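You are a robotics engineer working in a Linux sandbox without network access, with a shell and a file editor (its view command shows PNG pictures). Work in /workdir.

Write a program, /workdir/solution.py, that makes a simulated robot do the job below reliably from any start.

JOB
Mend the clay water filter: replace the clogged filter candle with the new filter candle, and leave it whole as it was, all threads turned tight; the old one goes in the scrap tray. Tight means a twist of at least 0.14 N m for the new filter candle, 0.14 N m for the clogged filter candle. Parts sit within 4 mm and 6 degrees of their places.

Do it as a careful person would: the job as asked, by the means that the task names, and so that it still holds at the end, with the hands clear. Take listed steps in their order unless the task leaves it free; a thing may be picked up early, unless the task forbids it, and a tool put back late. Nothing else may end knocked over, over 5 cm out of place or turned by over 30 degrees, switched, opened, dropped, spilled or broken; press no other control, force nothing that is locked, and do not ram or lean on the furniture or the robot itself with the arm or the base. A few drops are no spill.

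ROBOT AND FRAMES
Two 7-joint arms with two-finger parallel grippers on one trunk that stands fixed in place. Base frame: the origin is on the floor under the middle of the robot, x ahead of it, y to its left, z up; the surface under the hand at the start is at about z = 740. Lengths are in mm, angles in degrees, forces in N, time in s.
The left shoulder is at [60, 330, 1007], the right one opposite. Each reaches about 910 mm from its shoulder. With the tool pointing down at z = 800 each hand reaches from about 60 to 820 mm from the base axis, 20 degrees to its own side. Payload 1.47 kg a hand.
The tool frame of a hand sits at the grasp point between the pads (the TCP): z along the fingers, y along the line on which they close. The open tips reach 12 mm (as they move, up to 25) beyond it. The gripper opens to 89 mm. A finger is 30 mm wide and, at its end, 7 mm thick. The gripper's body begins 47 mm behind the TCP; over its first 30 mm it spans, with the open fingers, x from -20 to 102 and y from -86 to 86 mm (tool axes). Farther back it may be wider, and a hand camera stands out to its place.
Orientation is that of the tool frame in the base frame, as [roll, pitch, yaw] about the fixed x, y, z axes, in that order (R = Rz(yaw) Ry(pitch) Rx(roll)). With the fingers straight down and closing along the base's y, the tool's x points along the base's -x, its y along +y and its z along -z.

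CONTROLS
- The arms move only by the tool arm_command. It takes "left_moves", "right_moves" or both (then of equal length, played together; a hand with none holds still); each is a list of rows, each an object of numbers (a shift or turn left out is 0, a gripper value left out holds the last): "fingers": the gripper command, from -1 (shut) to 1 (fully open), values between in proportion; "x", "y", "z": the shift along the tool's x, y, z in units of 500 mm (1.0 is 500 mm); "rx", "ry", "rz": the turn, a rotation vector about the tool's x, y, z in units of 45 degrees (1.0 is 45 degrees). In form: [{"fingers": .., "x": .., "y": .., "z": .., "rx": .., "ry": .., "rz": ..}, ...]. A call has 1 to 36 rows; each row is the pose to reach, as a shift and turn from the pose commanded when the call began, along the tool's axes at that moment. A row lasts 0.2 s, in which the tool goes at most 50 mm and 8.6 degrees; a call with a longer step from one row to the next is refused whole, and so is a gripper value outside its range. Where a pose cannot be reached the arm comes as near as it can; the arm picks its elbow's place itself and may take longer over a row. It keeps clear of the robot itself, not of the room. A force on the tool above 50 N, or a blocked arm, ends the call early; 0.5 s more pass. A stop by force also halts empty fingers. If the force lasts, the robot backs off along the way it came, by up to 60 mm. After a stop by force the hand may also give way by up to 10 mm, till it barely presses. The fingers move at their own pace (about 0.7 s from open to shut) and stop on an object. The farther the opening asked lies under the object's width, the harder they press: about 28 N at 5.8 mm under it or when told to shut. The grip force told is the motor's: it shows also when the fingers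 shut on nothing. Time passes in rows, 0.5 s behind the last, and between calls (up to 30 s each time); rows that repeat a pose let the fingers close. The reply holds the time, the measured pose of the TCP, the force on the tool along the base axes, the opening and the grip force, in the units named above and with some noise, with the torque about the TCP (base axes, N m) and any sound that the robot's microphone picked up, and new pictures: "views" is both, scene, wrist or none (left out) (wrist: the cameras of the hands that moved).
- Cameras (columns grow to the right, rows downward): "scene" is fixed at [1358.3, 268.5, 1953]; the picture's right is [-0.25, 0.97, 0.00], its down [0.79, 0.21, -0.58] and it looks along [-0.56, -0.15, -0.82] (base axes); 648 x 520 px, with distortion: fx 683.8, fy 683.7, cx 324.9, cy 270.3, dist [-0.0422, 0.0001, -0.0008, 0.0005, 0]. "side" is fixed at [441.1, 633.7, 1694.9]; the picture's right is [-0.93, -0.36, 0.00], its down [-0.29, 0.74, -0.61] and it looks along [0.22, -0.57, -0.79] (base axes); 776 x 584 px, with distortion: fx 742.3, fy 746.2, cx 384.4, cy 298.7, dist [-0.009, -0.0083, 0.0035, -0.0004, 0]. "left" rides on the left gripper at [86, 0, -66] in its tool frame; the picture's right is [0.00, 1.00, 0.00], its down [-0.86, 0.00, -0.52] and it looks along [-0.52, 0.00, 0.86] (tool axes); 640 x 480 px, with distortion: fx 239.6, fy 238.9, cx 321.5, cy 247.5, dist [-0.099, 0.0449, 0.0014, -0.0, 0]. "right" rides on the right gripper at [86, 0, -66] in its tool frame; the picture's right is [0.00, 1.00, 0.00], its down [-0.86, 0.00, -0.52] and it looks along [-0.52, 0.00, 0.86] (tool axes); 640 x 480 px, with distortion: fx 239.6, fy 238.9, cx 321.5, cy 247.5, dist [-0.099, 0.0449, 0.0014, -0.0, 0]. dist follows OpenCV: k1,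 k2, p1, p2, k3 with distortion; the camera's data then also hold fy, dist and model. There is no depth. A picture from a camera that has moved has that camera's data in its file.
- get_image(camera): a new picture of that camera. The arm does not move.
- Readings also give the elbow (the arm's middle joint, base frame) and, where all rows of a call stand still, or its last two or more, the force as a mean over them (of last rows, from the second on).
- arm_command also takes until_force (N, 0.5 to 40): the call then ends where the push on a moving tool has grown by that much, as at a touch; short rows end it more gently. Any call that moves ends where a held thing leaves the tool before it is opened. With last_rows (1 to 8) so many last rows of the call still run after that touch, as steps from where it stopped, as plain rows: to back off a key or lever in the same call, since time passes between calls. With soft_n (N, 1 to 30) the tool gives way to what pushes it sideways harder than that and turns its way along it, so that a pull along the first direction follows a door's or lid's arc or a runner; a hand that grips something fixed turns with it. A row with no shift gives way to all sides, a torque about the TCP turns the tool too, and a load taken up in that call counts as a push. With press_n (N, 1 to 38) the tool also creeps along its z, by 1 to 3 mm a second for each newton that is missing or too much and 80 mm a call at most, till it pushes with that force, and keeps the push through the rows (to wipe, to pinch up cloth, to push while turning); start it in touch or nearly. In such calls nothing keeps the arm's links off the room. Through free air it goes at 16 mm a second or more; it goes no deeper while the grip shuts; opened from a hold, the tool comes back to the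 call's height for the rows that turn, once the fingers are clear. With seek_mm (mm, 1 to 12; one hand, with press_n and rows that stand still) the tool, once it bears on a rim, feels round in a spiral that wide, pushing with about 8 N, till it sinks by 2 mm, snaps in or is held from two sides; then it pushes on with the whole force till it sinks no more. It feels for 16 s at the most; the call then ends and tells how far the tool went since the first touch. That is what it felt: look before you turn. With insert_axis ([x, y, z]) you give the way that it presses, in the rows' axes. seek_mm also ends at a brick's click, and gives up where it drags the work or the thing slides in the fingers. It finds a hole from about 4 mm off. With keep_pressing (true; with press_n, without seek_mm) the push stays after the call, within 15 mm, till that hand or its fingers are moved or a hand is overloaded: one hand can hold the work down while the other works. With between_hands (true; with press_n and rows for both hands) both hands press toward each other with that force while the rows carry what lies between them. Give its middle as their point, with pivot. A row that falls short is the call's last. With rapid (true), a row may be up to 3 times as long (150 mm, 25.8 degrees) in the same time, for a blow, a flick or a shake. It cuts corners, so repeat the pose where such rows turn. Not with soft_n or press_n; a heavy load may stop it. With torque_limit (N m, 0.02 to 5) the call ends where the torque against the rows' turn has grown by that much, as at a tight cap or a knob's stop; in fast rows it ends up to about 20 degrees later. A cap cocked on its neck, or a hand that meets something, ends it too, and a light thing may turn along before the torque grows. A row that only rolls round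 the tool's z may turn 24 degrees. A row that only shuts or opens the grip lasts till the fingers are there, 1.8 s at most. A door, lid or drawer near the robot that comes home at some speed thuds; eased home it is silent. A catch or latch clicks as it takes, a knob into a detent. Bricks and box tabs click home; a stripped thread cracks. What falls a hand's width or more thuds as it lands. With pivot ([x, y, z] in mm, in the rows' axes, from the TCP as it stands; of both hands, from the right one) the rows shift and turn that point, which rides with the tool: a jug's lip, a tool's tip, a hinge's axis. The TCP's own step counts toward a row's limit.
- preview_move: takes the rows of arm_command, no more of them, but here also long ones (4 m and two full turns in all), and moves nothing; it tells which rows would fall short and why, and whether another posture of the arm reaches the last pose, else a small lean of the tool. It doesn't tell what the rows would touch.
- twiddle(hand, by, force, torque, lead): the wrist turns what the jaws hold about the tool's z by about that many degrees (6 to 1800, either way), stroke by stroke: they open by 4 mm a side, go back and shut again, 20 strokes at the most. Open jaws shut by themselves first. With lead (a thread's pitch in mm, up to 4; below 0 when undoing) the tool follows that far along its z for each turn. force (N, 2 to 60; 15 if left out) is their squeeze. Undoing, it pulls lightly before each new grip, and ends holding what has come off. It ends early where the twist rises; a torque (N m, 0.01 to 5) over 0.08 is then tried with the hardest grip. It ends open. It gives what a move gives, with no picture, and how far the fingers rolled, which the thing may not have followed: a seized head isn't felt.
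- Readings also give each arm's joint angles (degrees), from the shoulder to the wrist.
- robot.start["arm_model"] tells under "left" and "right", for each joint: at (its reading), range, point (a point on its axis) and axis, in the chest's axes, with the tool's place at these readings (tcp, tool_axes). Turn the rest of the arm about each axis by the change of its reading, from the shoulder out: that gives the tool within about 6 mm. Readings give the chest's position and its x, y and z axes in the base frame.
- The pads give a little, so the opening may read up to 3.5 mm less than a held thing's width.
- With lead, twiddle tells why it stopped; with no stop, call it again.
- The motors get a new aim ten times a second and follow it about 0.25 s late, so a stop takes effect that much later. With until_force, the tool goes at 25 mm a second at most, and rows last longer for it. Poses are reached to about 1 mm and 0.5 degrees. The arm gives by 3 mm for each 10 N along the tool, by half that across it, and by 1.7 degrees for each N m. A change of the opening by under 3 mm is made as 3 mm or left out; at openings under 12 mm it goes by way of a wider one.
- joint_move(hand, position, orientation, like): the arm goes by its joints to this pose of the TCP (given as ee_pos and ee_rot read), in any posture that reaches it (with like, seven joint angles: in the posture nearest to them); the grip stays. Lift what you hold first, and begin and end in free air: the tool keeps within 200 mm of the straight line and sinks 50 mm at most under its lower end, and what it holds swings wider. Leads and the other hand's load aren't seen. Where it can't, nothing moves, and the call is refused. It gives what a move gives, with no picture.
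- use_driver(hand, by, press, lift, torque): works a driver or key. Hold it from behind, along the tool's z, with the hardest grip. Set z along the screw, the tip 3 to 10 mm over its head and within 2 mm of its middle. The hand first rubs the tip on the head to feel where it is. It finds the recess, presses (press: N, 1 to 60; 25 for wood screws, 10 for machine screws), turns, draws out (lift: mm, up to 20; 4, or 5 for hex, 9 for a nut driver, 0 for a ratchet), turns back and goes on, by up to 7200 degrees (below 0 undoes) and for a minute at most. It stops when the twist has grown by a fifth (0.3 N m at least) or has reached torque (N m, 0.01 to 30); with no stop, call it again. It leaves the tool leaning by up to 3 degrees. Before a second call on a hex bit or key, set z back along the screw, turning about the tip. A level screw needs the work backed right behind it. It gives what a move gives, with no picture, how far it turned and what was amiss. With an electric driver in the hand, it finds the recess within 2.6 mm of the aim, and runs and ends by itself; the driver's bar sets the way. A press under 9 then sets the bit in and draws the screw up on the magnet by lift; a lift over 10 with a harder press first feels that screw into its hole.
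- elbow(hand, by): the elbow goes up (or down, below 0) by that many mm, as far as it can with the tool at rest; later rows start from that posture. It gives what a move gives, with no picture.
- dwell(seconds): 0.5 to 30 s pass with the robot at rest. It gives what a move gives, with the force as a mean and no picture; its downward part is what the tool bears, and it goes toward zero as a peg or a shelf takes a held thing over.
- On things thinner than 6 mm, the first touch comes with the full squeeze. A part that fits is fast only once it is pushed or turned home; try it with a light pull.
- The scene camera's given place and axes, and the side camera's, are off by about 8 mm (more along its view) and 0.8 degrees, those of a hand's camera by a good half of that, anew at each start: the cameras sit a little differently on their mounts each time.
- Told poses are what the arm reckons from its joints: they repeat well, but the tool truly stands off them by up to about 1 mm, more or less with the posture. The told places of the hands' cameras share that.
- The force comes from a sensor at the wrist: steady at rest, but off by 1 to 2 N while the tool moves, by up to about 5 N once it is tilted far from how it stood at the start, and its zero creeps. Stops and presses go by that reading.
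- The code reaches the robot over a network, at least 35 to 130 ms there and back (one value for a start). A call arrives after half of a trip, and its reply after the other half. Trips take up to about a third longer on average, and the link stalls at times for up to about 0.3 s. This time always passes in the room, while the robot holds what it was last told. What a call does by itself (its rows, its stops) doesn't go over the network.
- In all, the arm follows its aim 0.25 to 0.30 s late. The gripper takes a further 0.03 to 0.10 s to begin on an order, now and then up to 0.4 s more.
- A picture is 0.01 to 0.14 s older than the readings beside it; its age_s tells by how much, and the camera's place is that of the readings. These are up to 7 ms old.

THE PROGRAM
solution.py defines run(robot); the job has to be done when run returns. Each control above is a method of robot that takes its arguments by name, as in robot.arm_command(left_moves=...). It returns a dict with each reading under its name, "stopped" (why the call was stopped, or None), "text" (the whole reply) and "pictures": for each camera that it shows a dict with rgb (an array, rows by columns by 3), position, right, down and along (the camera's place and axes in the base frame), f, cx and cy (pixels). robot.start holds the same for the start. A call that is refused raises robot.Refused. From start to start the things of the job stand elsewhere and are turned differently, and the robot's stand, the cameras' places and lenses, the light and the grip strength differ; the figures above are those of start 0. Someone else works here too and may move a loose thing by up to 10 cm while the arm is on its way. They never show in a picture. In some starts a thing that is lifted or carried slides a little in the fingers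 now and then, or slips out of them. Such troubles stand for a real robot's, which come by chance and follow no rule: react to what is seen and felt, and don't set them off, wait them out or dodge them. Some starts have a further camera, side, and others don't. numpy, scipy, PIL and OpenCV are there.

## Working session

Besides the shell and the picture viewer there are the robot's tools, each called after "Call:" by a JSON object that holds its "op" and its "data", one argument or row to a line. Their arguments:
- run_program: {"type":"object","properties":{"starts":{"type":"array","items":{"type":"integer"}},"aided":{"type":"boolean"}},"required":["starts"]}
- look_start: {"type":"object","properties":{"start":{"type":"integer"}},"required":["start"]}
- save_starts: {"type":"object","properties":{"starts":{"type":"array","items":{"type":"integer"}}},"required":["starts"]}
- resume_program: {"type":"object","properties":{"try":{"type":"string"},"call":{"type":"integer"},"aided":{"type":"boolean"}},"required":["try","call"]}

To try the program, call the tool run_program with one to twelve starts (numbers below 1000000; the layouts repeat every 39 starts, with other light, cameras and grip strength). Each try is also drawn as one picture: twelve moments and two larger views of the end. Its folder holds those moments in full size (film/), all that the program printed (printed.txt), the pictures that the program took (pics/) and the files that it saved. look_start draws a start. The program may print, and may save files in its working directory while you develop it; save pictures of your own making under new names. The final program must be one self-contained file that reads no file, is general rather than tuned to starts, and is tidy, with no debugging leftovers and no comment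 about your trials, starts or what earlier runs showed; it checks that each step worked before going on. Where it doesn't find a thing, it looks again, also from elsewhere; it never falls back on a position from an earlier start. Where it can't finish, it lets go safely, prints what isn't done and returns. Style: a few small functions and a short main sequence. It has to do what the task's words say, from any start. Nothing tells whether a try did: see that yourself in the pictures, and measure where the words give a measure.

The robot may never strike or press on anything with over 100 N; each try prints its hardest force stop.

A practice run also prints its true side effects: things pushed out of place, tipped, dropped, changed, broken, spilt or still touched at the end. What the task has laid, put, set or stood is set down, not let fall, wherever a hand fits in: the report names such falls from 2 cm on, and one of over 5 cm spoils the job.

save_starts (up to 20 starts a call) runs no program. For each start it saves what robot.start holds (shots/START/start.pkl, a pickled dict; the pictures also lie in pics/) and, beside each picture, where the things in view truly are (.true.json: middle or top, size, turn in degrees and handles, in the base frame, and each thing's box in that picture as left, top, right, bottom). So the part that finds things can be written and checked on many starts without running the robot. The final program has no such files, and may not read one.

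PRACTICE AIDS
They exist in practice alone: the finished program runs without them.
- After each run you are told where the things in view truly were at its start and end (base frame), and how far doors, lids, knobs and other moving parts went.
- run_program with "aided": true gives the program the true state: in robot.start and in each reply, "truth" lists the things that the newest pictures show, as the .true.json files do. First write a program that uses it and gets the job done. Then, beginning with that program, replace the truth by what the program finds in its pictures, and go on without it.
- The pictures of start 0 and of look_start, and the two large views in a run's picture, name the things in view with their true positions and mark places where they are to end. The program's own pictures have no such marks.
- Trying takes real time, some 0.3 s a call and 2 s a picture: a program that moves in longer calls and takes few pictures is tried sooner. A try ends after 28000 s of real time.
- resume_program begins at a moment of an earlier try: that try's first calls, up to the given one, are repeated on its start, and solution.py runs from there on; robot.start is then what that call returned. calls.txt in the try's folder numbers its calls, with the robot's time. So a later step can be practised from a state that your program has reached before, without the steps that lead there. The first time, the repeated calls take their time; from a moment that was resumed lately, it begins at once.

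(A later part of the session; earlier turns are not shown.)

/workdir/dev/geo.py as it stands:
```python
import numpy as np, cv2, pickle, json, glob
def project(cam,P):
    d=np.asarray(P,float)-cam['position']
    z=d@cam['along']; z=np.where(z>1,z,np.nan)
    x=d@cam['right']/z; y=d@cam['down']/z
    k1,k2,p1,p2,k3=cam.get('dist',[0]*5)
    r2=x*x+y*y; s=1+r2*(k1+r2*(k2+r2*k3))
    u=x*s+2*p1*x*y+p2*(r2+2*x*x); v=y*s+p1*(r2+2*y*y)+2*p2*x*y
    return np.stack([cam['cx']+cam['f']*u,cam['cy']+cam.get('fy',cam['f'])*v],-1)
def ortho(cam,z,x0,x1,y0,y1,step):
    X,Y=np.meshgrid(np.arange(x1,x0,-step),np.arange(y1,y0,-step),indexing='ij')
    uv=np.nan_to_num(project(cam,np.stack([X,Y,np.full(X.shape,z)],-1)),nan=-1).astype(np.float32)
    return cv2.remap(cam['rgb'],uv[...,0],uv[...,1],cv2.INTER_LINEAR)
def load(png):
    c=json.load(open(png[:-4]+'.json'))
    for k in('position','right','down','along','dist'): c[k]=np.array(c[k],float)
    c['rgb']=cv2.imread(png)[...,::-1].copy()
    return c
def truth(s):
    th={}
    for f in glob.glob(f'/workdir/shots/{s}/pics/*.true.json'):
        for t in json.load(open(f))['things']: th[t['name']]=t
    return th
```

```bash
cd /workdir/dev; cat p2_motion.py
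```

```text
# ---------------------------------------------------------------- the things on the bench

class Setback(Exception):
    """A step did not work out."""


class Thing:
    """A thing's looks, its bulk (a box with round corners), how it can lie, and where it was last seen.

    rests are its usual poses on the bench, first the one in the filter; falls are those it may have after a drop.
    width is that of the place where it is gripped; hollow is (wall, floor) for a vessel.
    """

    def __init__(self, name, outline, half, corner, heights, rests, falls=(), width=0.0, hollow=None):
        self.name, self.outline, self.rests, self.falls, self.width = name, outline, rests, falls, width
        self.half, self.corner, self.heights, self.hollow = np.array(half, float), corner, heights, hollow
        self.ends, self.pose = np.outer(heights, (0, 0, 1)), None

    @property
    def middle(self):
        return apply(self.pose, self.ends.mean(0))

    @property
    def tilt(self):
        return np.degrees(np.arccos(np.clip(self.pose[2, 2], -1, 1)))

    @property
    def seated(self):
        return abs(self.pose[2, 3] - TABLE - self.rests[0][2, 3]) < 3 and self.tilt < 3

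    def distance(self, points, open_top=False):
        """How far the points are from the thing, below 0 within it. Without open_top, a vessel counts as full."""
        local = apply(inverse(self.pose), points)
        beside = abs(local[..., :2]) - self.half + self.corner
        beside = length(np.maximum(beside, 0)) + np.minimum(beside.max(-1), 0) - self.corner
        beyond = np.maximum(self.heights[0] - local[..., 2], local[..., 2] - self.heights[1])
        if open_top and self.hollow:
            wall, floor = self.hollow
            return np.minimum(corner_distance(abs(beside + wall / 2) - wall / 2, beyond), corner_distance(beside, local[..., 2] - floor))
        return corner_distance(beside, beyond)

    def rate(self, guess, shot, askew, others):
        """Fit the outline from this guess, keeping its height and tilt unless askew. Gives the pose and its rating."""
        yaw = 0.01 if self.corner == self.half[0] and guess[2, 2] > 0.99 else 10
        found, share = fit(self.outline, guess, shot, (10, 10, 8, 5, 5, yaw) if askew else (10, 10, 0.5, 0.3, 0.3, yaw))
        rim = apply(found, arc(self.corner - 8, 10))
        sunk = askew and min([rim[:, 2].min() - TABLE] + [other.distance(rim, True).min() for other in others]) < -5
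        mistaken = self.outline is lid_outline and not is_lid(found, shot)
        return found, 0 if sunk or mistaken else share - 0.15 * askew

    def spot(self, shot, others=(), around=None, half=(130, 130)):
        """Update the pose from this picture, searching if the thing has moved or fallen. Tells whether it shows."""
        def best():
            return max(fits, key=lambda result: result[1], default=(None, 0))

        place, fits = pose((*(self.middle if around is None else around)[:2], TABLE)), []
        rests, falls = ([place @ frame for frame in frames] for frames in (self.rests, self.falls))
        if self.pose is not None and around is None:
            nearest = min(rests, key=lambda rest: length(apply(rest - self.pose, self.ends)).sum())
            fits.append(self.rate(nearest if falls else self.pose, shot, False, others))
        if best()[1] < 0.7:
            fits += [self.rate(guess, shot, False, others) for guess in search(self.outline, rests, shot, half)]
        if best()[1] < 0.7 and falls:
            guesses = [best()[0]] + search(self.outline, falls, shot, half, 6)
            fits += [self.rate(guess, shot, True, others) for guess in [self.pose] * (self.pose is not None) + guesses]
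        if best()[1] > 0.5:
            self.pose = best()[0]
        return best()[1] > 0.5


def corner_distance(beside, beyond):
    return np.hypot(np.maximum(beside, 0), np.maximum(beyond, 0)) + np.minimum(np.maximum(beside, beyond), 0)


def level_rests(heights, yaws=(0,)):
    return [pose((0, 0, height), turn("z", yaw)) for height in heights for yaw in yaws]


def disc(name, outline, radius, height, seat, width):
    """The lid or the sieve. Dropped, it may lean on something with its edge on the bench, or lie askew on the jar."""
    leans = [(0.93 * radius * np.sin(np.radians(tilt)), tilt) for tilt in range(12, 75, 12)]
    leans += product((seat - 14, seat, seat + 14), (12, 24, 36))
    falls = [pose((0, 0, z), turn("zyz", yaw, tilt, -yaw)) for z, tilt in leans for yaw in range(0, 360, 15 if tilt > 30 else 30)]
    return Thing(name, outline, (radius, radius), radius, (0, height), level_rests((seat, 0)), falls + level_rests([seat + 14]), width)


def candle(name, outline):
    """A candle stands in the jar or in the block, or lies. Dropped, it may lie or lean in the tray or in the jar."""
    def lying(floor, slope):
        lift = 26.2 * np.cos(np.radians(slope)) + 37 * abs(np.sin(np.radians(slope)))
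        return [pose((0, 0, floor + lift), turn("zy", yaw, 91.4 - slope)) @ pose((0, 0, -37)) for yaw in range(0, 360, 15)]

    falls = [frame for floor, slope in product((4, CANDLE_SEAT), (-20, 0, 20, 45, 70)) for frame in lying(floor, slope)]
    return Thing(name, outline, (27, 27), 27, (-12, 86), level_rests((CANDLE_SEAT, BLOCK_TOP)) + lying(0, 0), falls, 49.5)


# ---------------------------------------------------------------- the hands

def hand_spheres(gap):
    """The hand's bulk as spheres (x, y, z, radius) in the tool frame."""
    y, z = gap / 2, tip_reach(gap)
    half = [(x, y + 3.5, z - back, 3.5) for x in (-11.5, 0, 11.5) for back in (3.5, 15, 30)]
    half += [(0, y + 7, z - 20, 7), (0, y + 7, z - 33, 8), (0, y + 14, z - 50, 14), (0, y + 26, -60, 17),
             (0, 25, -77, 30), (-42, 10, -84, 17), (-42, 10, -105, 17), (92, 6, -79, 26), (55, 0, -95, 20),
             (0, 0, -100, 40), (0, 0, -145, 48), (0, 0, -195, 50), (0, 0, -250, 58)]
    return np.vstack([half, np.array(half) * (1, -1, 1, 1)])


class Hand:
    """One arm with its gripper and camera. things are what it has to keep clear of."""

    def __init__(self, robot, side, readings, things):
        self.robot, self.side, self.readings, self.things = robot, side, readings, things
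        self.sign = 1 if side == "left" else -1
        self.shoulder = np.add(readings["chest position"], readings["arm_model"][side]["point"][0])
        self.mount = camera_mount(readings["pictures"][side], self.tool)
        self.held = self.in_hand = None

    def read(self, name):
        return np.array(self.readings[f"{self.side}_{name}"], float)

    @property
    def tool(self):
        return pose(self.read("ee_pos"), turn("zyx", *self.read("ee_rot")[::-1]))

    @property
    def gap(self):
        return float(self.read("finger_gap"))

    def look(self):
        picture = self.robot.get_image(camera=self.side)["pictures"][self.side]
        return Shot(picture, self.tool @ self.mount, self.tool, self.gap, self.held)

    def bearing(self, point):
        return heading(point - self.shoulder)

    def stretch(self, tool, shift=0.0):
        """The distance from the shoulder to the wrist at this tool pose."""
        flange = apply(tool, (0, 0, -247)) + shift - self.shoulder
        return np.hypot(flange @ tool[:3, 2], length(flange @ tool[:3, :2]) - 76)

    def within_reach(self, tool):
        while self.stretch(tool) > REACH:
            tool = pose(turn("z", self.bearing(tool[:3, 3])) @ (-2, 0, 0)) @ tool
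        return tool

    def clearance(self, tools, gap, working_on=None):
        """How near the hand and its load come to the bench or to a thing at these poses.

        The thing that it is working on does not count, and for that work it may reach into a vessel.
        """
        spheres = hand_spheres(gap)
        if any((tool[:3, 2] @ turn("z", self.bearing(tool[:3, 3])))[0] > 0.45 for tool in tools):
            spheres = np.vstack([spheres, (-76, -35, -247, 48), (-76, 35, -247, 48)])  # the wrist hangs under the hand
        if self.held and not working_on:
            rims = np.vstack([arc(self.held.corner, z, count=16) for z in self.held.heights])
            spheres = np.vstack([spheres, np.column_stack([apply(self.in_hand, rims), np.full(len(rims), SAG)])])
        points = np.array([apply(tool, spheres[:, :3]) for tool in tools])
        gaps = [thing.distance(points, bool(working_on)) for thing in self.things
                if thing.pose is not None and thing not in (self.held, working_on)]
        return (np.min([points[..., 2] - TABLE] + gaps, axis=0) - spheres[:, 3]).min()

    def rows(self, steps):
        return {f"{self.side}_moves": [dict(zip(("x", "y", "z", "rx", "ry", "rz"), map(float, step)))
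                                       for step in np.divide(steps, (500, 500, 500, 45, 45, 45))]}

    def play(self, steps, gap=None, **options):
        """One call of the arm: steps are offsets from the pose that it was last told. Tells why it stopped, if so."""
        moves = self.rows(steps)
        if gap is not None:
            moves[f"{self.side}_moves"][0]["fingers"] = gap / OPEN * 2 - 1
        try:
            self.readings.update(self.robot.arm_command(**moves, **options))
        except self.robot.Refused as refusal:
            raise Setback(f"a move was refused ({refusal})") from None
        if self.held:
            self.held.pose = self.tool @ self.in_hand
            if self.gap < self.held.width - 12:
                lost, self.held = self.held, None
                raise Setback(f"the {lost.name} slipped out of the fingers")
        return self.readings["stopped"]

    def set_gap(self, gap):
        if abs(gap - self.gap) > 3:
            self.play([np.zeros(6)], gap)

    def follow(self, path, gap=None, **options):
        """Go along the poses. Tells whether a touch ended that early."""
        path = [self.within_reach(tool) for tool in path]
        for first in range(0, len(path), 22):
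            part = path[first:first + 22] + path[-1:] * (first + 22 >= len(path))
            stopped = self.play([offset(self.tool, tool) for tool in part], gap, **options)
            if stopped and options:
                return True
            if stopped or length(offset(self.tool, part[-1])) > 12:
                raise Setback(f"the {self.side} hand could not get where it should")
        return False

    def move(self, goal, pace=30.0, **options):
        return self.follow(glide(self.tool, goal, pace), **options)

    def route(self, goal, gap):
        """Up, across as low as the things allow, and down, turning the way that the wrist's range permits."""
        start, twist = self.tool, self.sign * self.read("joint angles")[6]
        bearings = [self.bearing(tool[:3, 3]) for tool in (start, goal)]
        swings = [heading(tool[:3, 1]) + 90 - bearing for tool, bearing in zip((start, goal), bearings)]
        spin = bearings[1] + wrap(swings[1]) - bearings[0] - twist - wrap(swings[0] - twist)
        for height in max(start[2, 3], goal[2, 3]) + np.arange(0, 330, 15):
            lifted, hover = (raised(tool, height - tool[2, 3]) for tool in (start, goal))
            across = [self.within_reach(tool) for tool in glide(lifted, hover, spin=spin)]
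            if self.clearance([lifted] + across, max(gap, self.gap)) > 15:
                return glide(start, lifted) + across + glide(hover, goal)
        raise Setback("there is no free way for the hand")

    def travel(self, goal, gap=None):
        self.follow(self.route(goal, gap or self.gap), gap)

    def reaches(self, goal):
        """Whether the arm can follow its route to this pose."""
        steps = np.array([offset(self.tool, tool) for tool in self.route(goal, self.gap)])
        for step, before in zip(steps[1:, 3:], steps[:, 3:]):
            if length(step - before) > 180:
                step *= 1 - 360 / length(step)
        reply = self.robot.preview_move(**self.rows(steps[::-1][::len(steps) // 36 + 1][::-1]))
        return self.stretch(goal) < REACH and not any("fall short" in key for key in reply)

    def clear_above(self, tool, gap):
        """The pose, raised as far as it takes to be well clear of everything."""
        while self.clearance([self.within_reach(tool)], gap) < 16:
            tool = raised(tool, 5)
        return tool

    def rest(self):
        self.travel(pose(self.shoulder + (290, 0, 50), down(0)), None if self.held else OPEN)

    def take(self, thing, grip, gap):
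        """Close in on the grip along the fingers, and shut them on the thing."""
        self.set_gap(gap)
        self.travel(backed(grip, 35))
        for _ in range(2):
            if self.move(grip, 6, until_force=6) and length(offset(self.tool, grip)[:3]) > 3:
                raise Setback(f"the fingers met something on their way to the {thing.name}")
            if length(offset(self.tool, grip)[:3]) < 1:
                break
        self.free_force = self.read("wrist_force")
        self.shut_on(thing)
        self.in_hand = pose(offset(self.tool, grip)[:3] * (1, 0, 1)) @ inverse(grip) @ thing.pose

    def shut_on(self, thing):
        self.in_hand = inverse(self.tool) @ thing.pose
        self.set_gap(0)
        if abs(self.gap - thing.width) > 4:
            raise Setback(f"the fingers missed the {thing.name}")
        self.held = thing

    def lift(self):
        if self.move(raised(self.tool, 25), 5, until_force=11):
            caught = self.held
            self.release()
            raise Setback(f"the {caught.name} is caught on something")
        self.check_hold()

    def check_hold(self):
        """See how the held thing sits between the fingers now; it may have slid and tipped."""
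        def settle(guess):
            return fit(outline, guess, shot, (4, 0.7, 4, 3 if knob else 0.3, 2, 0.3), self.tool, 12)

        shot, outline = self.look(), self.held.outline
        shot.load, knob = None, self.held.width < 40  # a knob can rock sideways as well
        fits = [settle(self.tool @ self.in_hand)]
        if fits[0][1] < 0.75:
            slides = np.array(list(product(range(-10, 11, 2), [0], range(-10, 31, 2)))) @ self.tool[:3, :3].T
            tipped = [nudge(self.tool, (0, 0, 0, roll, pitch, 0)) @ self.in_hand
                      for pitch in range(-24, 25, 4) for roll in (np.arange(-8, 9, 4) if knob else [0])]
            fits += [settle(guess) for guess in likeliest(outline, tipped, shot, slides)[:8]]
        found, share = max(fits, key=lambda result: result[1] + 0.15 * (result is fits[0]))
        if share > 0.45:
            self.held.pose, self.in_hand = found, inverse(self.tool) @ found

    def touch_down(self, goal):
        """Sink to the pose that goal() gives for the present hold, until the load bears. Tells how far above it."""
        self.move(raised(goal(), self.tool[2, 3] - goal()[2, 3]))
        if not self.move(raised(goal(), -10), 2.5, until_force=3.5):
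            raise Setback(f"the {self.held.name} found nothing to stand on")
        if self.tool[2, 3] - goal()[2, 3] > 5:
            self.check_hold()
        return self.tool[2, 3] - goal()[2, 3]

    def set_down(self, goal, gap=OPEN):
        """Carry the load to goal(), feel round if it bears too early, and let go."""
        self.travel(self.clear_above(raised(goal(), 25), self.gap))
        self.check_hold()
        for hop in hops(2.2):
            short = self.touch_down(lambda: hop @ goal())
            if short < 5.5:
                return self.release(gap)
            if short > 18:
                break
            self.move(raised(self.tool, 5))
        raise Setback(f"the {self.held.name} met something before it was down")

    def release(self, gap=OPEN):
        self.held = None
        self.set_gap(gap)
        self.move(backed(self.tool, 55))


def hops(step):
    """Small shifts to feel round with: none, then two rings."""
    return [pose(point) for point in ((0, 0, 0), *arc(step, 0, count=6)[1:], *arc(2 * step, 0, count=12)[1:])]
```

```bash
cd /workdir/dev; cat p3_job.py; cat tail.py; cat x4.py; cat lg.sh
```

```text
# ---------------------------------------------------------------- threads

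def twist(hand, angle, pace, **options):
    """Roll the hand about its fingers' axis; above 0 screws in. Tells how far it went."""
    before = heading(hand.tool[:3, 0])
    angles = np.linspace(0, angle, int(abs(angle) / pace) + 2)[1:]
    joint = hand.read("joint angles")[6]
    hand.play([(0, 0, 0, 0, 0, a) for a in [*angles, angle]], **options)
    rough = hand.sign * (joint - hand.read("joint angles")[6])
    return rough + wrap(before - heading(hand.tool[:3, 0]) - rough)


def load(hand):
    """The force on the hand, less what its sensor read before it took hold."""
    return hand.read("wrist_force") - hand.free_force


def ease(hand, rise=0.0):
    """Give way to the sideways load, which would drag the jar along, and rise by so much."""
    step = hand.tool[:3, :3].T @ (*np.clip(0.15 * load(hand)[:2], -1.5, 1.5), rise)
    hand.play([(*step, 0, 0, 0)] * 2)


def thread_holds(hand):
    """Pull lightly on the held candle, until it either resists or comes up."""
    height = hand.tool[2, 3]
    for _ in range(15):
        ease(hand, 1.2 + max(0.3 * load(hand)[2], 0))
        if load(hand)[2] < -4:
            break
        if hand.tool[2, 3] > height + 3.5:
            return False
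    return True


def grip_anew(hand, angle):
    """Open, roll back by the angle, and shut on the candle again."""
    thing, hand.held = hand.held, None
    hand.set_gap(CANDLE_GAP)
    twist(hand, angle, 23)
    hand.free_force = hand.read("wrist_force")
    hand.shut_on(thing)
    ease(hand)


def unscrew(hand):
    for stroke in range(7):
        if not thread_holds(hand):
            return
        if stroke:
            grip_anew(hand, STROKE)
        loosened = 0 if stroke else twist(hand, -40, 5, press_n=8)
        twist(hand, -STROKE - loosened, 20, press_n=3)
    hand.release(CANDLE_GAP)
    raise Setback("the candle does not come off its thread")


def tighten(hand):
    """Turn the engaged candle in, in small steps once it bears, until it is tight. Tells how far that was."""
    turned, left, snug, bearing = 0.0, 0.0, 0.0, False
    while turned < 1500 and snug < 45:
        if left < 10:
            grip_anew(hand, left - STROKE)
            left = STROKE
        step = twist(hand, 3, 1.6, press_n=10) if bearing else twist(hand, left, 10, press_n=5, torque_limit=0.08)
        turned, left, snug = turned + step, left - step, snug + step * bearing
        torque = hand.read("moment")[2]
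        if bearing and torque >= TIGHT:
            return turned
        bearing = torque > 0.08 or bool(hand.readings["stopped"])
    hand.release(CANDLE_GAP)
    raise Setback("the candle does not get tight")


# ---------------------------------------------------------------- the job

class Job:
    def __init__(self, robot):
        self.jar = Thing("jar", jar_outline, (104, 104), 104, (0, 136), level_rests([0]), hollow=(19, CANDLE_SEAT))
        self.lid = disc("lid", lid_outline, 104, 70, LID_SEAT, 35.5)
        self.sieve = disc("sieve", sieve_outline, 90, 35, SIEVE_SEAT, 23.7)
        self.block = Thing("block", block_outline, (40, 40), 0, (0, BLOCK_TOP), level_rests([0], range(0, 90, 15)))
        self.tray = Thing("tray", tray_outline, (80, 60), 12, (0, 28), level_rests([0], range(0, 180, 15)), hollow=(6, 4))
        self.old, self.new = candle("clogged candle", old_candle_outline), candle("new candle", candle_outline)
        self.things = [self.jar, self.lid, self.sieve, self.block, self.tray, self.old, self.new]
        readings = dict(robot.start)
        self.left, self.right = (Hand(robot, side, readings, self.things) for side in ("left", "right"))
        self.bare = np.zeros(BENCH.shape[:2], bool)

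    # -- looking

    def survey(self):
        """Find everything roughly, and map the bare wood of the bench."""
        shots = [self.right.look(), self.left.look()]
        whole = Thing("filter", filter_outline, (104, 104), 104, (0, 198), level_rests([0]))
        for thing, hand in ((whole, self.right), (self.tray, self.left), (self.block, self.right), (self.new, self.right)):
            if not any(thing.spot(shot, (), hand.shoulder + (520, -150 * hand.sign, 0), (240, 330)) for shot in shots[::-hand.sign]):
                self.look_around(self.use(hand), thing)
        for thing in (self.jar, self.old, self.sieve, self.lid):
            thing.pose = pose((*whole.middle[:2], TABLE)) @ thing.rests[0]
        for shot in shots:
            colours = np.stack([shot.plan(key, BENCH[:, 0, 0], BENCH[0, :, 1], TABLE) for key in ("r", "b", "light")], -1)
            colours -= np.nanmedian(colours[whole.distance(BENCH) < 220], axis=0)
            self.bare |= (abs(colours) < (0.06, 0.09, 0.6)).all(-1)

    def sight(self, hand, thing, *where):
        """Look for the thing from here. If it sits in the filter, that also tells where the parts with it are."""
        known = [other for other in self.things if other.pose is not None and other is not hand.held]
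        stack = [part for part in known if self.jar in known and part.seated and length((part.middle - self.jar.middle)[:2]) < 20]
        seen = thing.spot(hand.look(), [self.jar] * (self.jar in known and thing is not self.jar), *where)
        for part in stack if thing in stack and thing.seated else ():
            part.pose = pose((thing.middle - part.middle) * (1, 1, 0)) @ part.pose
        return seen

    def look_around(self, hand, thing):
        for reach, bearing in ((520, 15), (600, -20), (660, 30), (420, 45)):
            yaw = -hand.sign * bearing
            hand.travel(pose(hand.shoulder + turn("z", yaw) @ (reach, 0, 40), down(yaw, 25)))
            if self.sight(hand, thing, hand.tool[:3, 3], (300, 330)):
                return
        raise Setback(f"the {thing.name} is nowhere to be seen")

    def visit(self, hand, thing, viewpoint):
        """Look at the thing from the pose that viewpoint() gives, until it is seen to stay where it was."""
        for _ in range(4):
            before = thing.pose
            hand.travel(hand.clear_above(viewpoint(), hand.gap if hand.held else OPEN), None if hand.held else OPEN)
            if not self.sight(hand, thing):
                self.look_around(hand, thing)
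            elif length(apply(thing.pose - before, thing.ends)).max() < 25:
                return
        raise Setback(f"the {thing.name} does not stay in sight")

    def overlook(self, hand, thing):
        self.visit(hand, thing, lambda: above(hand, thing, 55 * (thing is self.block)))

    # -- choosing

    def use(self, hand):
        """The hand, once the other one is out of its way."""
        other = self.right if hand is self.left else self.left
        if length(other.tool[:3, 3] - other.shoulder - (290, 0, 50)) > 30:
            other.rest()
        return hand

    def handier(self, *things):
        return self.use(min((self.left, self.right), key=lambda hand: max(
            length((thing.middle - hand.shoulder)[:2]) for thing in things)))

    def free_places(self, hand, thing, radius):
        """Places beside the filter for a disc of this radius, best first, and what speaks against each."""
        bare = 10 * distance_transform_edt(np.pad(median_filter(self.bare, 5), 1))[1:-1, 1:-1] - 5
        room = np.min([bare] + [other.distance(BENCH + (0, 0, 10)) for other in self.things if other is not thing], axis=0)
        lean = -hand.in_hand[0, 2] if hand.held in (self.lid, self.sieve) else 0
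        tool = pose((0, 0, 130), down(hand.bearing(self.jar.middle), np.degrees(np.arcsin(lean))))
        cost = length((BENCH - self.jar.middle - (50, 250 * hand.sign, 0)) * (1, 0.5, 0))
        cost += np.maximum(radius + 28 - room, 0) ** 2 + np.maximum(hand.stretch(tool, BENCH) - REACH + 10, 0) ** 2
        best = np.argsort(cost, axis=None)[:1200]
        return BENCH.reshape(-1, 3)[best], cost.ravel()[best]

    def put_aside(self, hand):
        """Set the hand's load down on a free place; the lid leaves room for the sieve."""
        thing = hand.held
        places, costs = self.free_places(hand, thing, max(thing.corner, 60))
        if thing is self.lid:
            others, further = self.free_places(hand, self.sieve, self.sieve.corner)
            overlap = np.maximum(thing.corner + self.sieve.corner + 28 - length(places[:, None] - others), 0)
            costs = costs + np.min(further + overlap ** 2, axis=1)
        place = places[np.argmin(costs)]
        try:
            if thing in (self.lid, self.sieve):
                self.level_down(place)
            else:
                self.lay_candle(hand, place, heading(place - self.jar.middle) + 90)
        finally:
            if hand.held:
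                self.bare &= length(BENCH - place) > 60

    def choose(self, hand, thing, options, gap):
        """The key of the cheapest option (cost, tool pose, key) at which the hand is clear, and that the arm reaches."""
        rated = [(cost + abs(hand.stretch(tool) - 470) / 20 - min(room, 25), tool, key) for cost, tool, key in options
                 if (room := hand.clearance([tool, backed(tool, 55)], gap, thing)) > 3]
        for _, tool, key in sorted(rated, key=lambda option: option[0])[:12]:
            if hand.reaches(raised(tool, 25)):
                return key
        raise Setback(f"the hand has no room to handle the {thing.name}")

    # -- lid and sieve

    def knob_grip(self, part):
        """A grip on the knob, leaning no more than the reach over the jar asks; on a fallen part, any that fits."""
        def grip(swing, tilt):
            tips = (45 if part is self.lid else 6.5) + 15 * np.sin(np.radians(tilt))
            return backed(part.pose @ pose((0, 0, tips), down(yaw + swing, tilt)), tip_reach(part.width))

        hand, yaw = self.left, self.left.bearing(self.jar.middle)
        over_jar = self.jar.pose[:3, 3] + (0, 0, part.rests[0][2, 3] + part.heights[1] + 45)
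        lean = next((t for t in range(0, 30, 2) if hand.stretch(pose(over_jar, down(yaw, t))) < REACH - 15), 30)
        if part.tilt < 8:
            return grip(0, lean)
        grips = [(abs(swing) / 15, grip(swing, tilt)) for swing in range(-150, 181, 30) for tilt in {lean, max(lean, 20)}]
        return self.choose(hand, part, [(cost + 20 * tool[2, 2], tool, tool) for cost, tool in grips], OPEN)

    def fetch(self, part):
        """Take the lid or the sieve by its knob."""
        self.inspect(part)
        self.left.take(part, self.knob_grip(part), OPEN)
        self.left.lift()

    def inspect(self, part):
        """Look at the lid or the sieve from just before its grip; at a fallen one, first from above."""
        hand = self.use(self.left)
        self.visit(hand, part, lambda: backed(self.knob_grip(part), 55) if part.tilt < 8 else above(hand, part))
        if part.tilt >= 8:
            self.visit(hand, part, lambda: backed(self.knob_grip(part), 55))

    def level_down(self, place):
        """Set the held lid or sieve down level."""
        def goal():
            tool = inverse(hand.in_hand)
            return pose(place, turn("z", hand.bearing(self.jar.middle) - 90 - heading(tool[:3, 1]))) @ tool

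        hand = self.left
        hand.set_down(goal)

    def take_off(self, part):
        self.fetch(part)
        self.put_aside(self.left)
        self.inspect(part)
        if part.pose[2, 3] > TABLE + 20:
            raise Setback(f"the {part.name} is not on the bench")

    def put_back(self, part):
        self.overlook(self.use(self.left), self.jar)
        seat = apply(self.jar.pose, part.rests[0][:3, 3])
        self.fetch(part)
        self.level_down(seat)
        self.inspect(part)
        if not part.seated or length(part.pose[:3, 3] - seat) > 3.5:
            raise Setback(f"the {part.name} does not sit in its place")

    # -- candles

    def in_thread(self, thing):
        return thing.tilt < 8 and length(thing.pose[:3, 3] - apply(self.jar.pose, (0, 0, CANDLE_SEAT))) < 15

    def candle_grip(self, hand, thing):
        """The best grip on a candle as it stands or lies; in its thread, with the wrist ready to unscrew it."""
        bearing, axis = hand.bearing(thing.middle), thing.pose[:3, 2]
        if self.in_thread(thing):
            return thing.pose @ pose((0, 0, 72), down(bearing - STROKE / 2 - heading(thing.pose[:3, 0])))
        frame = pose(thing.pose[:3, 3], turn("zyz", heading(axis), thing.tilt, (bearing - heading(axis)) * (thing.tilt < 8)))
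        options = []
        for (angle, cost), spin in product(SLANTS.items(), range(0, 360, 10)):
            axes = down(spin, 90 - angle)
            turned = frame[:3, :3] @ axes
            cost += np.degrees(np.arccos(np.clip(-turned[2, 2], -1, 1))) / 10 + abs(wrap(heading(turned[:, 0]) - bearing)) / 300
            for along, short in product((58, 48, 37, 25), (5, 10, 15)) if turned[2, 2] < -0.65 else ():
                grip = backed(frame @ pose((0, 0, along + 9 * axes[2, 2] ** 4), axes), short)
                options.append((cost + short / 3 + (58 - along) ** 2 / 100, grip))
        best, least = None, np.inf
        for cost, grip in sorted(options, key=lambda option: option[0]):
            if cost < least and hand.stretch(raised(grip, 30)) < REACH:
                way = [grip, backed(grip, 35), raised(backed(grip, 35), 40)]
                room = min(hand.clearance(way, CANDLE_GAP, thing), hand.clearance([grip], thing.width, thing))
                if room > 0.5 and (cost := cost + 6 * max(4 - room, 0)) < least:
                    best, least = grip, cost
        if best is None:
            raise Setback(f"there is no room to grip the {thing.name}")
        return best

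    def pick_candle(self, hand, thing):
        def viewpoint():
            loose_in_jar = self.jar.distance(thing.middle) < 0 and not self.in_thread(thing)
            return above(hand, self.jar) if loose_in_jar else raised(self.candle_grip(hand, thing), 60)

        self.visit(hand, thing, viewpoint)
        threaded = self.in_thread(thing)
        hand.take(thing, self.candle_grip(hand, thing), CANDLE_GAP)
        if threaded:
            unscrew(hand)
        hand.lift()

    def lay_candle(self, hand, place, direction):
        """Lay the held candle down at the place, roughly along the direction, as level as the hand can get it."""
        def goal(yaw, angle):
            lift = 27 * abs(np.cos(np.radians(angle))) + 37 * np.sin(np.radians(angle))
            return holding(hand, yaw, angle, 37, place + (0, 0, lift))

        def cost(yaw, angle):
            return 2 * min(angle, 180 - angle) + max(abs(wrap(2 * (yaw - direction))) / 2 - 40, 0)

        ways = product(range(0, 360, 15), [a for s in (0, 10, 15, 20, 25, 30) for a in (s, 180 - s) if abs(a - slant(hand)) < 90])
        way = self.choose(hand, hand.held, [(cost(*way), goal(*way), way) for way in ways], CANDLE_GAP)
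        hand.set_down(lambda: goal(*way), CANDLE_GAP)

    def stand_in_block(self, hand):
        def goal(yaw):
            return holding(hand, yaw, 90, -12, apply(self.block.pose, (0, 0, BLOCK_TOP - 12)))

        self.overlook(hand, self.block)
        hand.check_hold()
        yaw = self.choose(hand, hand.held, [(0, goal(yaw), yaw) for yaw in range(0, 360, 10)], OPEN)
        hand.set_down(lambda: goal(yaw))

    def screw_in(self, hand):
        def goal():
            stud = self.jar.pose[:3, 3] + (0, 0, CANDLE_SEAT + THREAD - 12)
            return holding(hand, hand.bearing(stud) + STROKE / 2, 90, -12, stud)

        hand.travel(hand.clear_above(goal(), hand.gap))
        if hand.move(raised(goal(), 20), 10, until_force=6):
            raise Setback("something is in the way in the jar")
        hand.check_hold()
        for hop in hops(3.5)[:7]:
            hand.free_force = hand.read("wrist_force") + (0, 0, 1.7)
            hand.touch_down(lambda: hop @ goal())
            turned = twist(hand, STROKE, 15, press_n=5, torque_limit=0.15)
            if thread_holds(hand):
                return turned + tighten(hand)
            hand.move(raised(hand.tool, 5))
            twist(hand, -turned, 23)
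        raise Setback("the candle's thread does not catch")

    def scrap_old(self):
        hand = self.handier(self.old)
        self.pick_candle(hand, self.old)
        self.overlook(hand, self.tray)
        self.lay_candle(hand, apply(self.tray.pose, (0, 0, 4)), heading(self.tray.pose[:3, 0]))
        self.overlook(hand, self.old)
        if self.tray.distance(self.old.middle - (0, 0, 12)) > 0:
            raise Setback("the clogged candle is not in the tray")

    def fit_new(self):
        for _ in range(5):
            hand = self.handier(self.new, self.jar) if self.new.tilt < 35 else self.handier(self.new, self.block)
            self.overlook(hand, self.new)
            self.sight(hand, self.block)
            self.pick_candle(hand, self.new)
            if in_line(hand):
                self.overlook(hand, self.jar)
                hand.check_hold()
            if in_line(hand):
                break
            self.stand_in_block(hand) if 5 < slant(hand) < 140 else self.put_aside(hand)
        else:
            raise Setback("the new candle does not stay upright")
        turned = self.screw_in(hand)
        hand.release(CANDLE_GAP)
        if turned < 720:
            raise Setback("the new candle binds before it is home")

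    def let_go(self):
        """Put down what the hands hold, on a free place or else right below, and open them."""
        for hand in (self.left, self.right):
            for _ in range(3):
                with suppress(Setback):
                    if hand.held:
                        self.put_aside(hand)
            if hand.held:
                hand.move(raised(hand.tool, TABLE - hand.tool[2, 3]), 5, until_force=3.5)
                hand.release()
            hand.set_gap(max(hand.gap, CANDLE_GAP))


def slant(hand):
    """The held candle's angle in the hand: 90 along the fingers, 0 across them with its top toward the camera."""
    return (heading(hand.in_hand[[0, 2], 2] * (1, -1)) + 90) % 360 - 90


def in_line(hand):
    """Whether the held candle would turn about its own axis as the hand rolls."""
    return abs(slant(hand) - 90) < 5 and abs(apply(hand.in_hand, (0, 0, 72))[0]) < 5


def above(hand, thing, nearer=0):
    """A viewpoint over the thing, or so much nearer to the robot."""
    yaw = hand.bearing(thing.middle)
    return pose(thing.middle + turn("z", yaw) @ (-nearer, 0, 130), down(yaw))


def holding(hand, yaw, angle, along, place):
    """The tool pose that raises the held candle's axis to this angle, with a point along it at the place."""
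    axes = down(yaw, angle - slant(hand))
    return pose(place - axes @ apply(hand.in_hand, (0, 0, along)), axes)


def attempt(job, step, *arguments):
    """Do a step, beginning it anew after a setback. Tells whether it was done."""
    for _ in range(4):
        try:
            step(*arguments)
            return True
        except Setback as setback:
            print(f"Setback: {setback}.")
        with suppress(Setback):
            job.let_go()
    return False


def run(robot):
    job = Job(robot)
    steps = [("find the things", job.survey),
             ("take off the lid", job.take_off, job.lid),
             ("take out the sieve", job.take_off, job.sieve),
             ("scrap the clogged candle", job.scrap_old),
             ("screw in the new candle", job.fit_new),
             ("put back the sieve", job.put_back, job.sieve),
             ("put back the lid", job.put_back, job.lid)]
    while steps and attempt(job, *steps[0][1:]):
        steps.pop(0)
    for hand in (job.left, job.right):
        attempt(job, hand.rest)
    print("Not done: " + ", ".join(step[0] for step in steps) + "." if steps else "The filter is mended.")


# ================================================================ development logging
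import os, time, traceback
_LOG = open("log.txt", "w")
_S = {"truth": {}, "n": 0}
_NAMES = {"jar": "upper filter jar", "filter": "upper filter jar", "lid": "clay lid", "sieve": "filter sieve", "block": "candle block", "tray": "scrap tray",
          "clogged candle": "clogged filter candle", "new candle": "new filter candle"}
_f = lambda v: "[" + " ".join(f"{x:.1f}" for x in np.ravel(v)) + "]"
def _log(*a): print(*a, file=_LOG, flush=True)
def _truth(thing):
    t = _S["truth"].get(_NAMES[thing.name])
    return f"T{t['centre']} y{t['yaw']} t{t['tilt']}" if t else ""
_CAP, _MAXSET = 620, 4
class _Stop(Exception): pass
class _Proxy:
    def __init__(s, robot): s._r = robot; s.start = robot.start; s.Refused = robot.Refused
    def __getattr__(s, name):
        def call(**kw):
            _S["n"] += 1
            if _S.get("t", 0) > _CAP or _S.get("setbacks", 0) > _MAXSET: raise _Stop()
            try: r = getattr(s._r, name)(**kw)
            except s.Refused as e: _log("REFUSED", name, e); raise
            tr = r.get("truth"); _S["t"] = r.get("time_s", _S.get("t", 0))
            if tr is not None and name == "get_image": _S["truth"] = {t["name"]: t for t in (tr["things"] if isinstance(tr, dict) else tr)}
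            k = "left" if "left_moves" in kw or kw.get("camera") == "left" else "right"
            if name == "preview_move": _log(f"#{_S['n']} preview", r["text"][:150].replace("\n", " ")); return r
            if name == "get_image": _log(f"#{_S['n']} image {k}", "" if k + "_ee_pos" in r else "no readings"); return r
            opt = {a: b for a, b in kw.items() if not a.endswith("_moves")}
            extra = [l[:140] for l in r["text"].split("\n") if not l.startswith(("left_", "right_", "time_s", "chest")) and "joints allow" not in l and "so far" not in l and l != r["stopped"]]
            _log(f"#{_S['n']} [{r['time_s']:.0f}] {k[0]} n{len(kw.get(k + '_moves', []))} {opt or ''} p{_f(r[k + '_ee_pos'])} r{_f(r[k + '_ee_rot'])} F{_f(r[k + '_wrist_force'])} Mz{r[k + '_moment'][2]} g{r[k + '_finger_gap']}"
                 f" q7 {r[k + '_joint angles'][6]:.0f} q{np.round(r[k + '_joint angles'][:6]).astype(int).tolist()}", (r["stopped"] or "")[:110], extra or "")
            return r
        return call
_fit = fit
def fit(*a, **k):
    r = _fit(*a, **k); _S.setdefault("shares", []).append(round(float(r[1]), 2)); return r
_spot = Thing.spot
def _spot2(self, *a, **k):
    _S["shares"] = []; ok = _spot(self, *a, **k)
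    _log("   spot", self.name, ok, _S["shares"], "" if self.pose is None else f"{_f(self.middle)} ax{np.round(self.pose[:3, 2], 3).tolist()} yaw {heading(self.pose[:3, 0]):.1f}", _truth(self)); return ok
Thing.spot = _spot2
_hold = Hand.check_hold
def _hold2(self, *a, **k):
    _S["shares"] = []; b = self.in_hand; r = _hold(self, *a, **k)
    _log("   hold", self.held.name, _S["shares"], "change", _f(offset(np.eye(4), self.in_hand @ inverse(b))), _f(self.held.middle), f"tilt {np.degrees(np.arccos(self.held.pose[2, 2])):.1f}", _truth(self.held)); return r
Hand.check_hold = _hold2
def _wrap(cls, name):
    f = getattr(cls, name) if cls else globals()[name]
    def g(*a, **k):
        _log(">", name, *[x.name for x in a if isinstance(x, Thing)])
        try: r = f(*a, **k)
        except Setback as e:
            if not getattr(e, "seen", 0): e.seen = 1; _S["setbacks"] = _S.get("setbacks", 0) + 1; _log("! SETBACK", name, e)
            raise
        if isinstance(r, (float, bool, np.bool_, tuple, int)): _log("<", name, r)
        return r
    setattr(cls, name, g) if cls else globals().__setitem__(name, g)
for _n in "survey look_around take_off put_back scrap_old fit_new pick_candle lay_candle stand_in_block screw_in let_go put_aside".split(): _wrap(Job, _n)
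for _n in "take touch_down".split(): _wrap(Hand, _n)
for _n in "unscrew tighten thread_holds".split(): _wrap(None, _n)
_init = Hand.__init__
def _init2(self, *a):
    _init(self, *a); _log("MOUNT", self.side[0], *np.round(self.mount.ravel(), 5), *np.round(self.tool.ravel(), 5))
Hand.__init__ = _init2
_run = run
def run(robot):
    try: _run(_Proxy(robot))
    except _Stop: _log("CAPPED"); print("CAPPED")
    except Exception: _log(traceback.format_exc()); print(traceback.format_exc()[-900:])


# practice-only: deliberate drops to exercise the recovery
_CAP, _MAXSET = 900, 9
_P = {"lid": 0.5, "sieve": 0.5, "clogged candle": 0.7, "new candle": 0.3}
_rng = np.random.default_rng(); _D = {"left": None, "ev": [], "done": {}}
_lift = Hand.lift
def _lift2(self):
    n = self.held.name
    go = _rng.random() < _P[n] and not _D["done"].get(n)
    _D["done"][n] = go
    _D["left"] = int(_rng.integers(*((20, 40) if n == "new candle" and slant(self) > 60 else (4, 16)))) if go else None
    return _lift(self)
Hand.lift = _lift2
_play = Hand.play
def _play2(self, steps, gap=None, **options):
    if self.held and _D["left"] is not None and "press_n" not in options and len(steps) > 2:
        k = _D["left"]; _D["left"] -= len(steps)
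        if _D["left"] < 0:
            _D["left"] = None
            moves = self.rows(steps[:k + 2]); moves[self.side + "_moves"][max(k - 1, 0)]["fingers"] = min((self.held.width + 25) / OPEN * 2 - 1, 1)
            self.readings.update(self.robot.arm_command(**moves))
            _log("! DROP", self.held.name); _D["ev"].append([self.held, None])
            _play(self, [(0, 0, -40, 0, 0, 0)] * 3, 0); assert 0
    return _play(self, steps, gap, **options)
Hand.play = _play2
_look = Hand.look
def _look2(self):
    s = _look(self)
    for e in _D["ev"]:
        t = _S["truth"].get(_NAMES[e[0].name])
        if e[1] is None and t: e[1] = f"{e[0].name[:3]} d{length((t['centre'] - _D['job'].jar.middle)[:2]):.0f} z{t['centre'][2]:.0f} t{t['tilt']}"; _log("! LANDED", e[1])
    return s
Hand.look = _look2
_ji = Job.__init__
def _ji2(self, r): _D["job"] = self; _ji(self, r)
Job.__init__ = _ji2
_run4 = run
def run(robot):
    _run4(robot); print([e[1] for e in _D["ev"]])
#!/bin/bash
# lg.sh run_start pattern nth before after
n=$(grep -n "$2" /workdir/runs/$1/log.txt | sed -n "${3:-1}p" | cut -d: -f1)
sed -n "$((n-${4:-5}>0?n-${4:-5}:1)),$((n+${5:-5}))p" /workdir/runs/$1/log.txt | grep -v " image " | sed -E "s/ q\[.*\] / /; s/stopped in row ([0-9]+).*/STOP\1/; s/\{'until_force': ([0-9.]+)\}/uf/; s/ Mz[-0-9.]+//; s/, /,/g" | cut -c1-${W:-175}
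```

```bash
cd /workdir; ls runs | tail -15; grep -n "spot lid\|SETBACK\|DROP\|LANDED" runs/014_start27/log.txt | cut -c1-230 | head -40
```

```text
013_start24
013_start25
013_start26
014_start27
014_start28
014_start29
014_start30
014_start31
014_start32
014_start33
014_start34
014_start35
014_start36
014_start37
014_start38
16:   spot lid True [0.96] [629.0 -48.8 902.1] ax[-0.002, 0.002, 1.0] yaw 0.0 T[630.0, -50.0, 903.0] y-90.0 t0
27:! DROP lid
29:! SETBACK put_aside the lid slipped out of the fingers
35:! LANDED lid d189 z830 t43
36:   spot lid True [0.06, 0.23, 0.15, 0.33, 0.23, 0.1, 0.36, 0.92, 0.52, 0.42, 0.42, 0.23, 0.38] [675.5 133.7 825.7] ax[0.121, 0.658, 0.743] yaw -7.6 T[675.0, 135.0, 830.0] y-108.0 t43
39:   spot lid True [0.04, 0.17, 0.08, 0.28, 0.37, 0.85, 0.37, 0.9, 0.85, 0.4, 0.29, 0.36, 0.32] [675.2 134.4 828.1] ax[0.135, 0.654, 0.744] yaw -1.3 T[675.0, 135.0, 830.0] y-108.0 t43
43:   spot lid True [0.07, 0.18, 0.17, 0.16, 0.17, 0.94, 0.24, 0.98, 0.94, 0.96, 0.36, 0.35, 0.3] [693.1 129.9 825.0] ax[0.367, 0.624, 0.69] yaw 0.7 T[675.0, 135.0, 830.0] y-108.0 t43
47:   spot lid True [0.02, 0.17, 0.16, 0.1, 0.14, 0.98, 0.25, 0.96, 0.92, 0.5, 0.55, 0.4, 0.44] [674.5 133.4 828.3] ax[0.138, 0.668, 0.731] yaw 16.2 T[675.0, 135.0, 830.0] y-108.0 t43
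51:   spot lid True [0.07, 0.09, 0.14, 0.12, 0.09, 0.96, 0.16, 0.98, 0.65, 0.96, 0.45, 0.3, 0.46] [693.6 129.9 825.2] ax[0.369, 0.622, 0.69] yaw 0.6 T[675.0, 135.0, 830.0] y-108.0 t43
55:   spot lid True [0.02, 0.17, 0.11, 0.1, 0.11, 0.9, 0.23, 0.96, 0.9, 0.49, 0.45, 0.37, 0.23] [674.5 132.8 828.7] ax[0.14, 0.666, 0.733] yaw 5.9 T[675.0, 135.0, 830.0] y-108.0 t43
56:! SETBACK take_off the lid does not stay in sight
61:   spot lid True [0.06, 0.23, 0.19, 0.37, 0.15, 0.85, 0.37, 0.9, 0.81, 0.85, 0.9, 0.29, 0.9] [674.8 134.3 828.0] ax[0.132, 0.654, 0.745] yaw -1.1 T[675.0, 135.0, 830.0] y-108.0 t43
65:   spot lid True [0.02, 0.15, 0.13, 0.16, 0.14, 0.98, 0.21, 0.98, 0.96, 0.98, 0.26, 0.39, 0.38] [692.6 130.8 824.9] ax[0.359, 0.633, 0.686] yaw 1.4 T[675.0, 135.0, 830.0] y-108.0 t43
69:   spot lid True [0.02, 0.19, 0.11, 0.17, 0.12, 0.96, 0.27, 0.96, 0.92, 0.39, 0.48, 0.34, 0.43] [674.8 133.5 828.3] ax[0.141, 0.669, 0.729] yaw 16.2 T[675.0, 135.0, 830.0] y-108.0 t43
73:   spot lid True [0.02, 0.19, 0.12, 0.24, 0.11, 0.94, 0.21, 1.0, 0.96, 0.94, 0.43, 0.47, 0.28] [693.2 129.9 825.3] ax[0.368, 0.624, 0.689] yaw 0.7 T[675.0, 135.0, 830.0] y-108.0 t43
77:   spot lid True [0.02, 0.19, 0.14, 0.1, 0.14, 0.94, 0.27, 0.94, 0.92, 0.45, 0.4, 0.51, 0.39] [674.4 133.4 828.4] ax[0.14, 0.67, 0.729] yaw 16.0 T[675.0, 135.0, 830.0] y-108.0 t43
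78:! SETBACK take_off the lid does not stay in sight
83:   spot lid True [0.02, 0.21, 0.15, 0.06, 0.12, 0.85, 0.27, 0.85, 0.85, 0.43, 0.21, 0.83, 0.23] [675.2 134.1 828.3] ax[0.132, 0.656, 0.743] yaw 16.9 T[675.0, 135.0, 830.0] y-108.0 t43
87:   spot lid True [0.02, 0.12, 0.22, 0.1, 0.16, 0.96, 0.28, 1.0, 1.0, 0.96, 0.52, 0.4, 0.36] [692.6 128.9 826.4] ax[0.356, 0.609, 0.709] yaw 1.4 T[675.0, 135.0, 830.0] y-108.0 t43
91:   spot lid True [0.02, 0.23, 0.1, 0.11, 0.15, 0.92, 0.25, 0.26, 0.9, 0.51, 0.38, 0.33, 0.34] [674.3 133.3 828.5] ax[0.136, 0.664, 0.735] yaw 16.1 T[675.0, 135.0, 830.0] y-108.0 t43
95:   spot lid True [0.05, 0.09, 0.16, 0.12, 0.09, 0.96, 0.18, 1.0, 1.0, 0.96, 0.51, 0.28, 0.42] [693.0 129.3 825.8] ax[0.364, 0.618, 0.697] yaw 0.9 T[675.0, 135.0, 830.0] y-108.0 t43
99:   spot lid True [0.02, 0.23, 0.16, 0.07, 0.14, 0.94, 0.25, 0.21, 0.92, 0.48, 0.37, 0.4, 0.38] [674.5 133.8 828.2] ax[0.139, 0.673, 0.726] yaw 16.0 T[675.0, 135.0, 830.0] y-108.0 t43
100:! SETBACK take_off the lid does not stay in sight
```

```bash
cd /workdir/dev; cat ds.py; cat t19.py; cat ed.py
```

```text
from sol import *
from geo import load
import glob,pickle,re,sys,os
np.set_printoptions(precision=2,suppress=True,linewidth=170)
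def data(run):
    """yield dict(shot, kind, name, truth, line, file) for each spot/hold of a run"""
    L=open(run+'/log.txt').read().split('\n')
    pics=sorted(f for f in glob.glob(run+'/pics/*.png') if not f.split('/')[-1].startswith('000'))
    pics.sort(key=lambda f:int(f.split('/')[-1].split('_')[0]))
    mounts={};last={}
    for l in L:
        m=re.match(r'MOUNT (\w) (.*)',l)
        if m:
            v=np.array(m[2].split(),float); mounts[m[1]]=v[:16].reshape(4,4); last[m[1]]=v[16:].reshape(4,4),88.7
    if not mounts:
        s=int(run.split('start')[-1]); d=pickle.load(open(f'/workdir/shots/{s}/start.pkl','rb'))
        for side in('left','right'):
            T=pose(d[side+'_ee_pos'],turn('zyx',*d[side+'_ee_rot'][::-1])); mounts[side[0]]=camera_mount(d['pictures'][side],T); last[side[0]]=T,88.7
    k=0;cur=None
    for l in L:
        m=re.match(r'#\d+ \[\d+\] (\w) .*?p\[(.*?)\] r\[(.*?)\].* g([\d.]+)',l)
        if m:
            p=np.array(m[2].split(),float); r=np.array(m[3].split(),float); last[m[1]]=pose(p,turn('zyx',*r[::-1])),float(m[4])
        m=re.match(r'#(\d+) image (\w)',l)
        if m:
            cur=(pics[k],m[2],*last[m[2]],int(m[1])) if k<len(pics) else None; k+=1
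        m=re.match(r'\s+(spot|hold) (.*?) (True|False|\[)',l)
        if m and cur:
            t=re.search(r'T\[(.*?)\] y(\S+) t(\S+)',l)
            f,side,T,g,n=cur
            yield dict(file=f,n=n,kind=m[1],name=m[2],line=l,tool=T,gap=g,shot=(lambda f=f,T=T,side=side,g=g:Shot(load(f),T@mounts[side],T,g)),
                       truth=np.array(t[1].split(','),float) if t else None,yaw=float(t[2]) if t else None,tilt=float(t[3]) if t else None)
def draw(shot,outline,frame,img=None,col=(0,255,0),z=2,marks=True):
    import cv2
    if img is None: img=cv2.resize(shot.picture['rgb'][...,::-1],None,fx=z,fy=z,interpolation=cv2.INTER_CUBIC)
    for chain,inner,ch in outline(apply(inverse(frame),shot.camera[:3,3])):
        P=apply(frame,chain); px=(shot.pixels(P)+0.5)*z-0.5
        for p,s in zip(px,shot.shows(P)): cv2.circle(img,tuple(np.round(p).astype(int)),1,col if s else (0,0,255),-1)
    return img
from ds import *
import time,geo
# leaning lids: last picture of each 011 run
for s in range(12):
    run=f'../runs/011_start{s}'; L=open(run+'/log.txt').read()+''
    open('/tmp/log.txt','w').write(L+'\n   spot lid True\n')
    os.system(f'rm -rf /tmp/rr; mkdir /tmp/rr; cp /tmp/log.txt /tmp/rr/; ln -s /workdir/runs/011_start{s}/pics /tmp/rr/pics')
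    d=list(data('/tmp/rr'))[-1]; sh=d['shot']()
    th=disc("lid", lid_outline, 104, 70, LID_SEAT, 35.5); th.pose=pose(d['tool'][:3,3]-(0,0,168))
    t0=time.time(); ok=th.spot(sh); 
    print(s,ok,th.middle,round(th.tilt),f'{time.time()-t0:.1f}s',round(fit(lid_outline,th.pose,sh,[.1]*6,reach=2.5)[1],2),open(run+'/printed.txt').read().strip())
def sub(f,*pairs):
    s=open('/workdir/dev/'+f).read()
    for a,b in pairs:
        assert s.count(a)==1,(a,s.count(a))
        s=s.replace(a,b)
    open('/workdir/dev/'+f,'w').write(s)
def between(f,a,b,new):
    s=open('/workdir/dev/'+f).read()
    assert s.count(a)==1,(a,s.count(a))
    i=s.index(a); j=s.index(b,i) if b else len(s)
    open('/workdir/dev/'+f,'w').write(s[:i]+new+s[j:])
```

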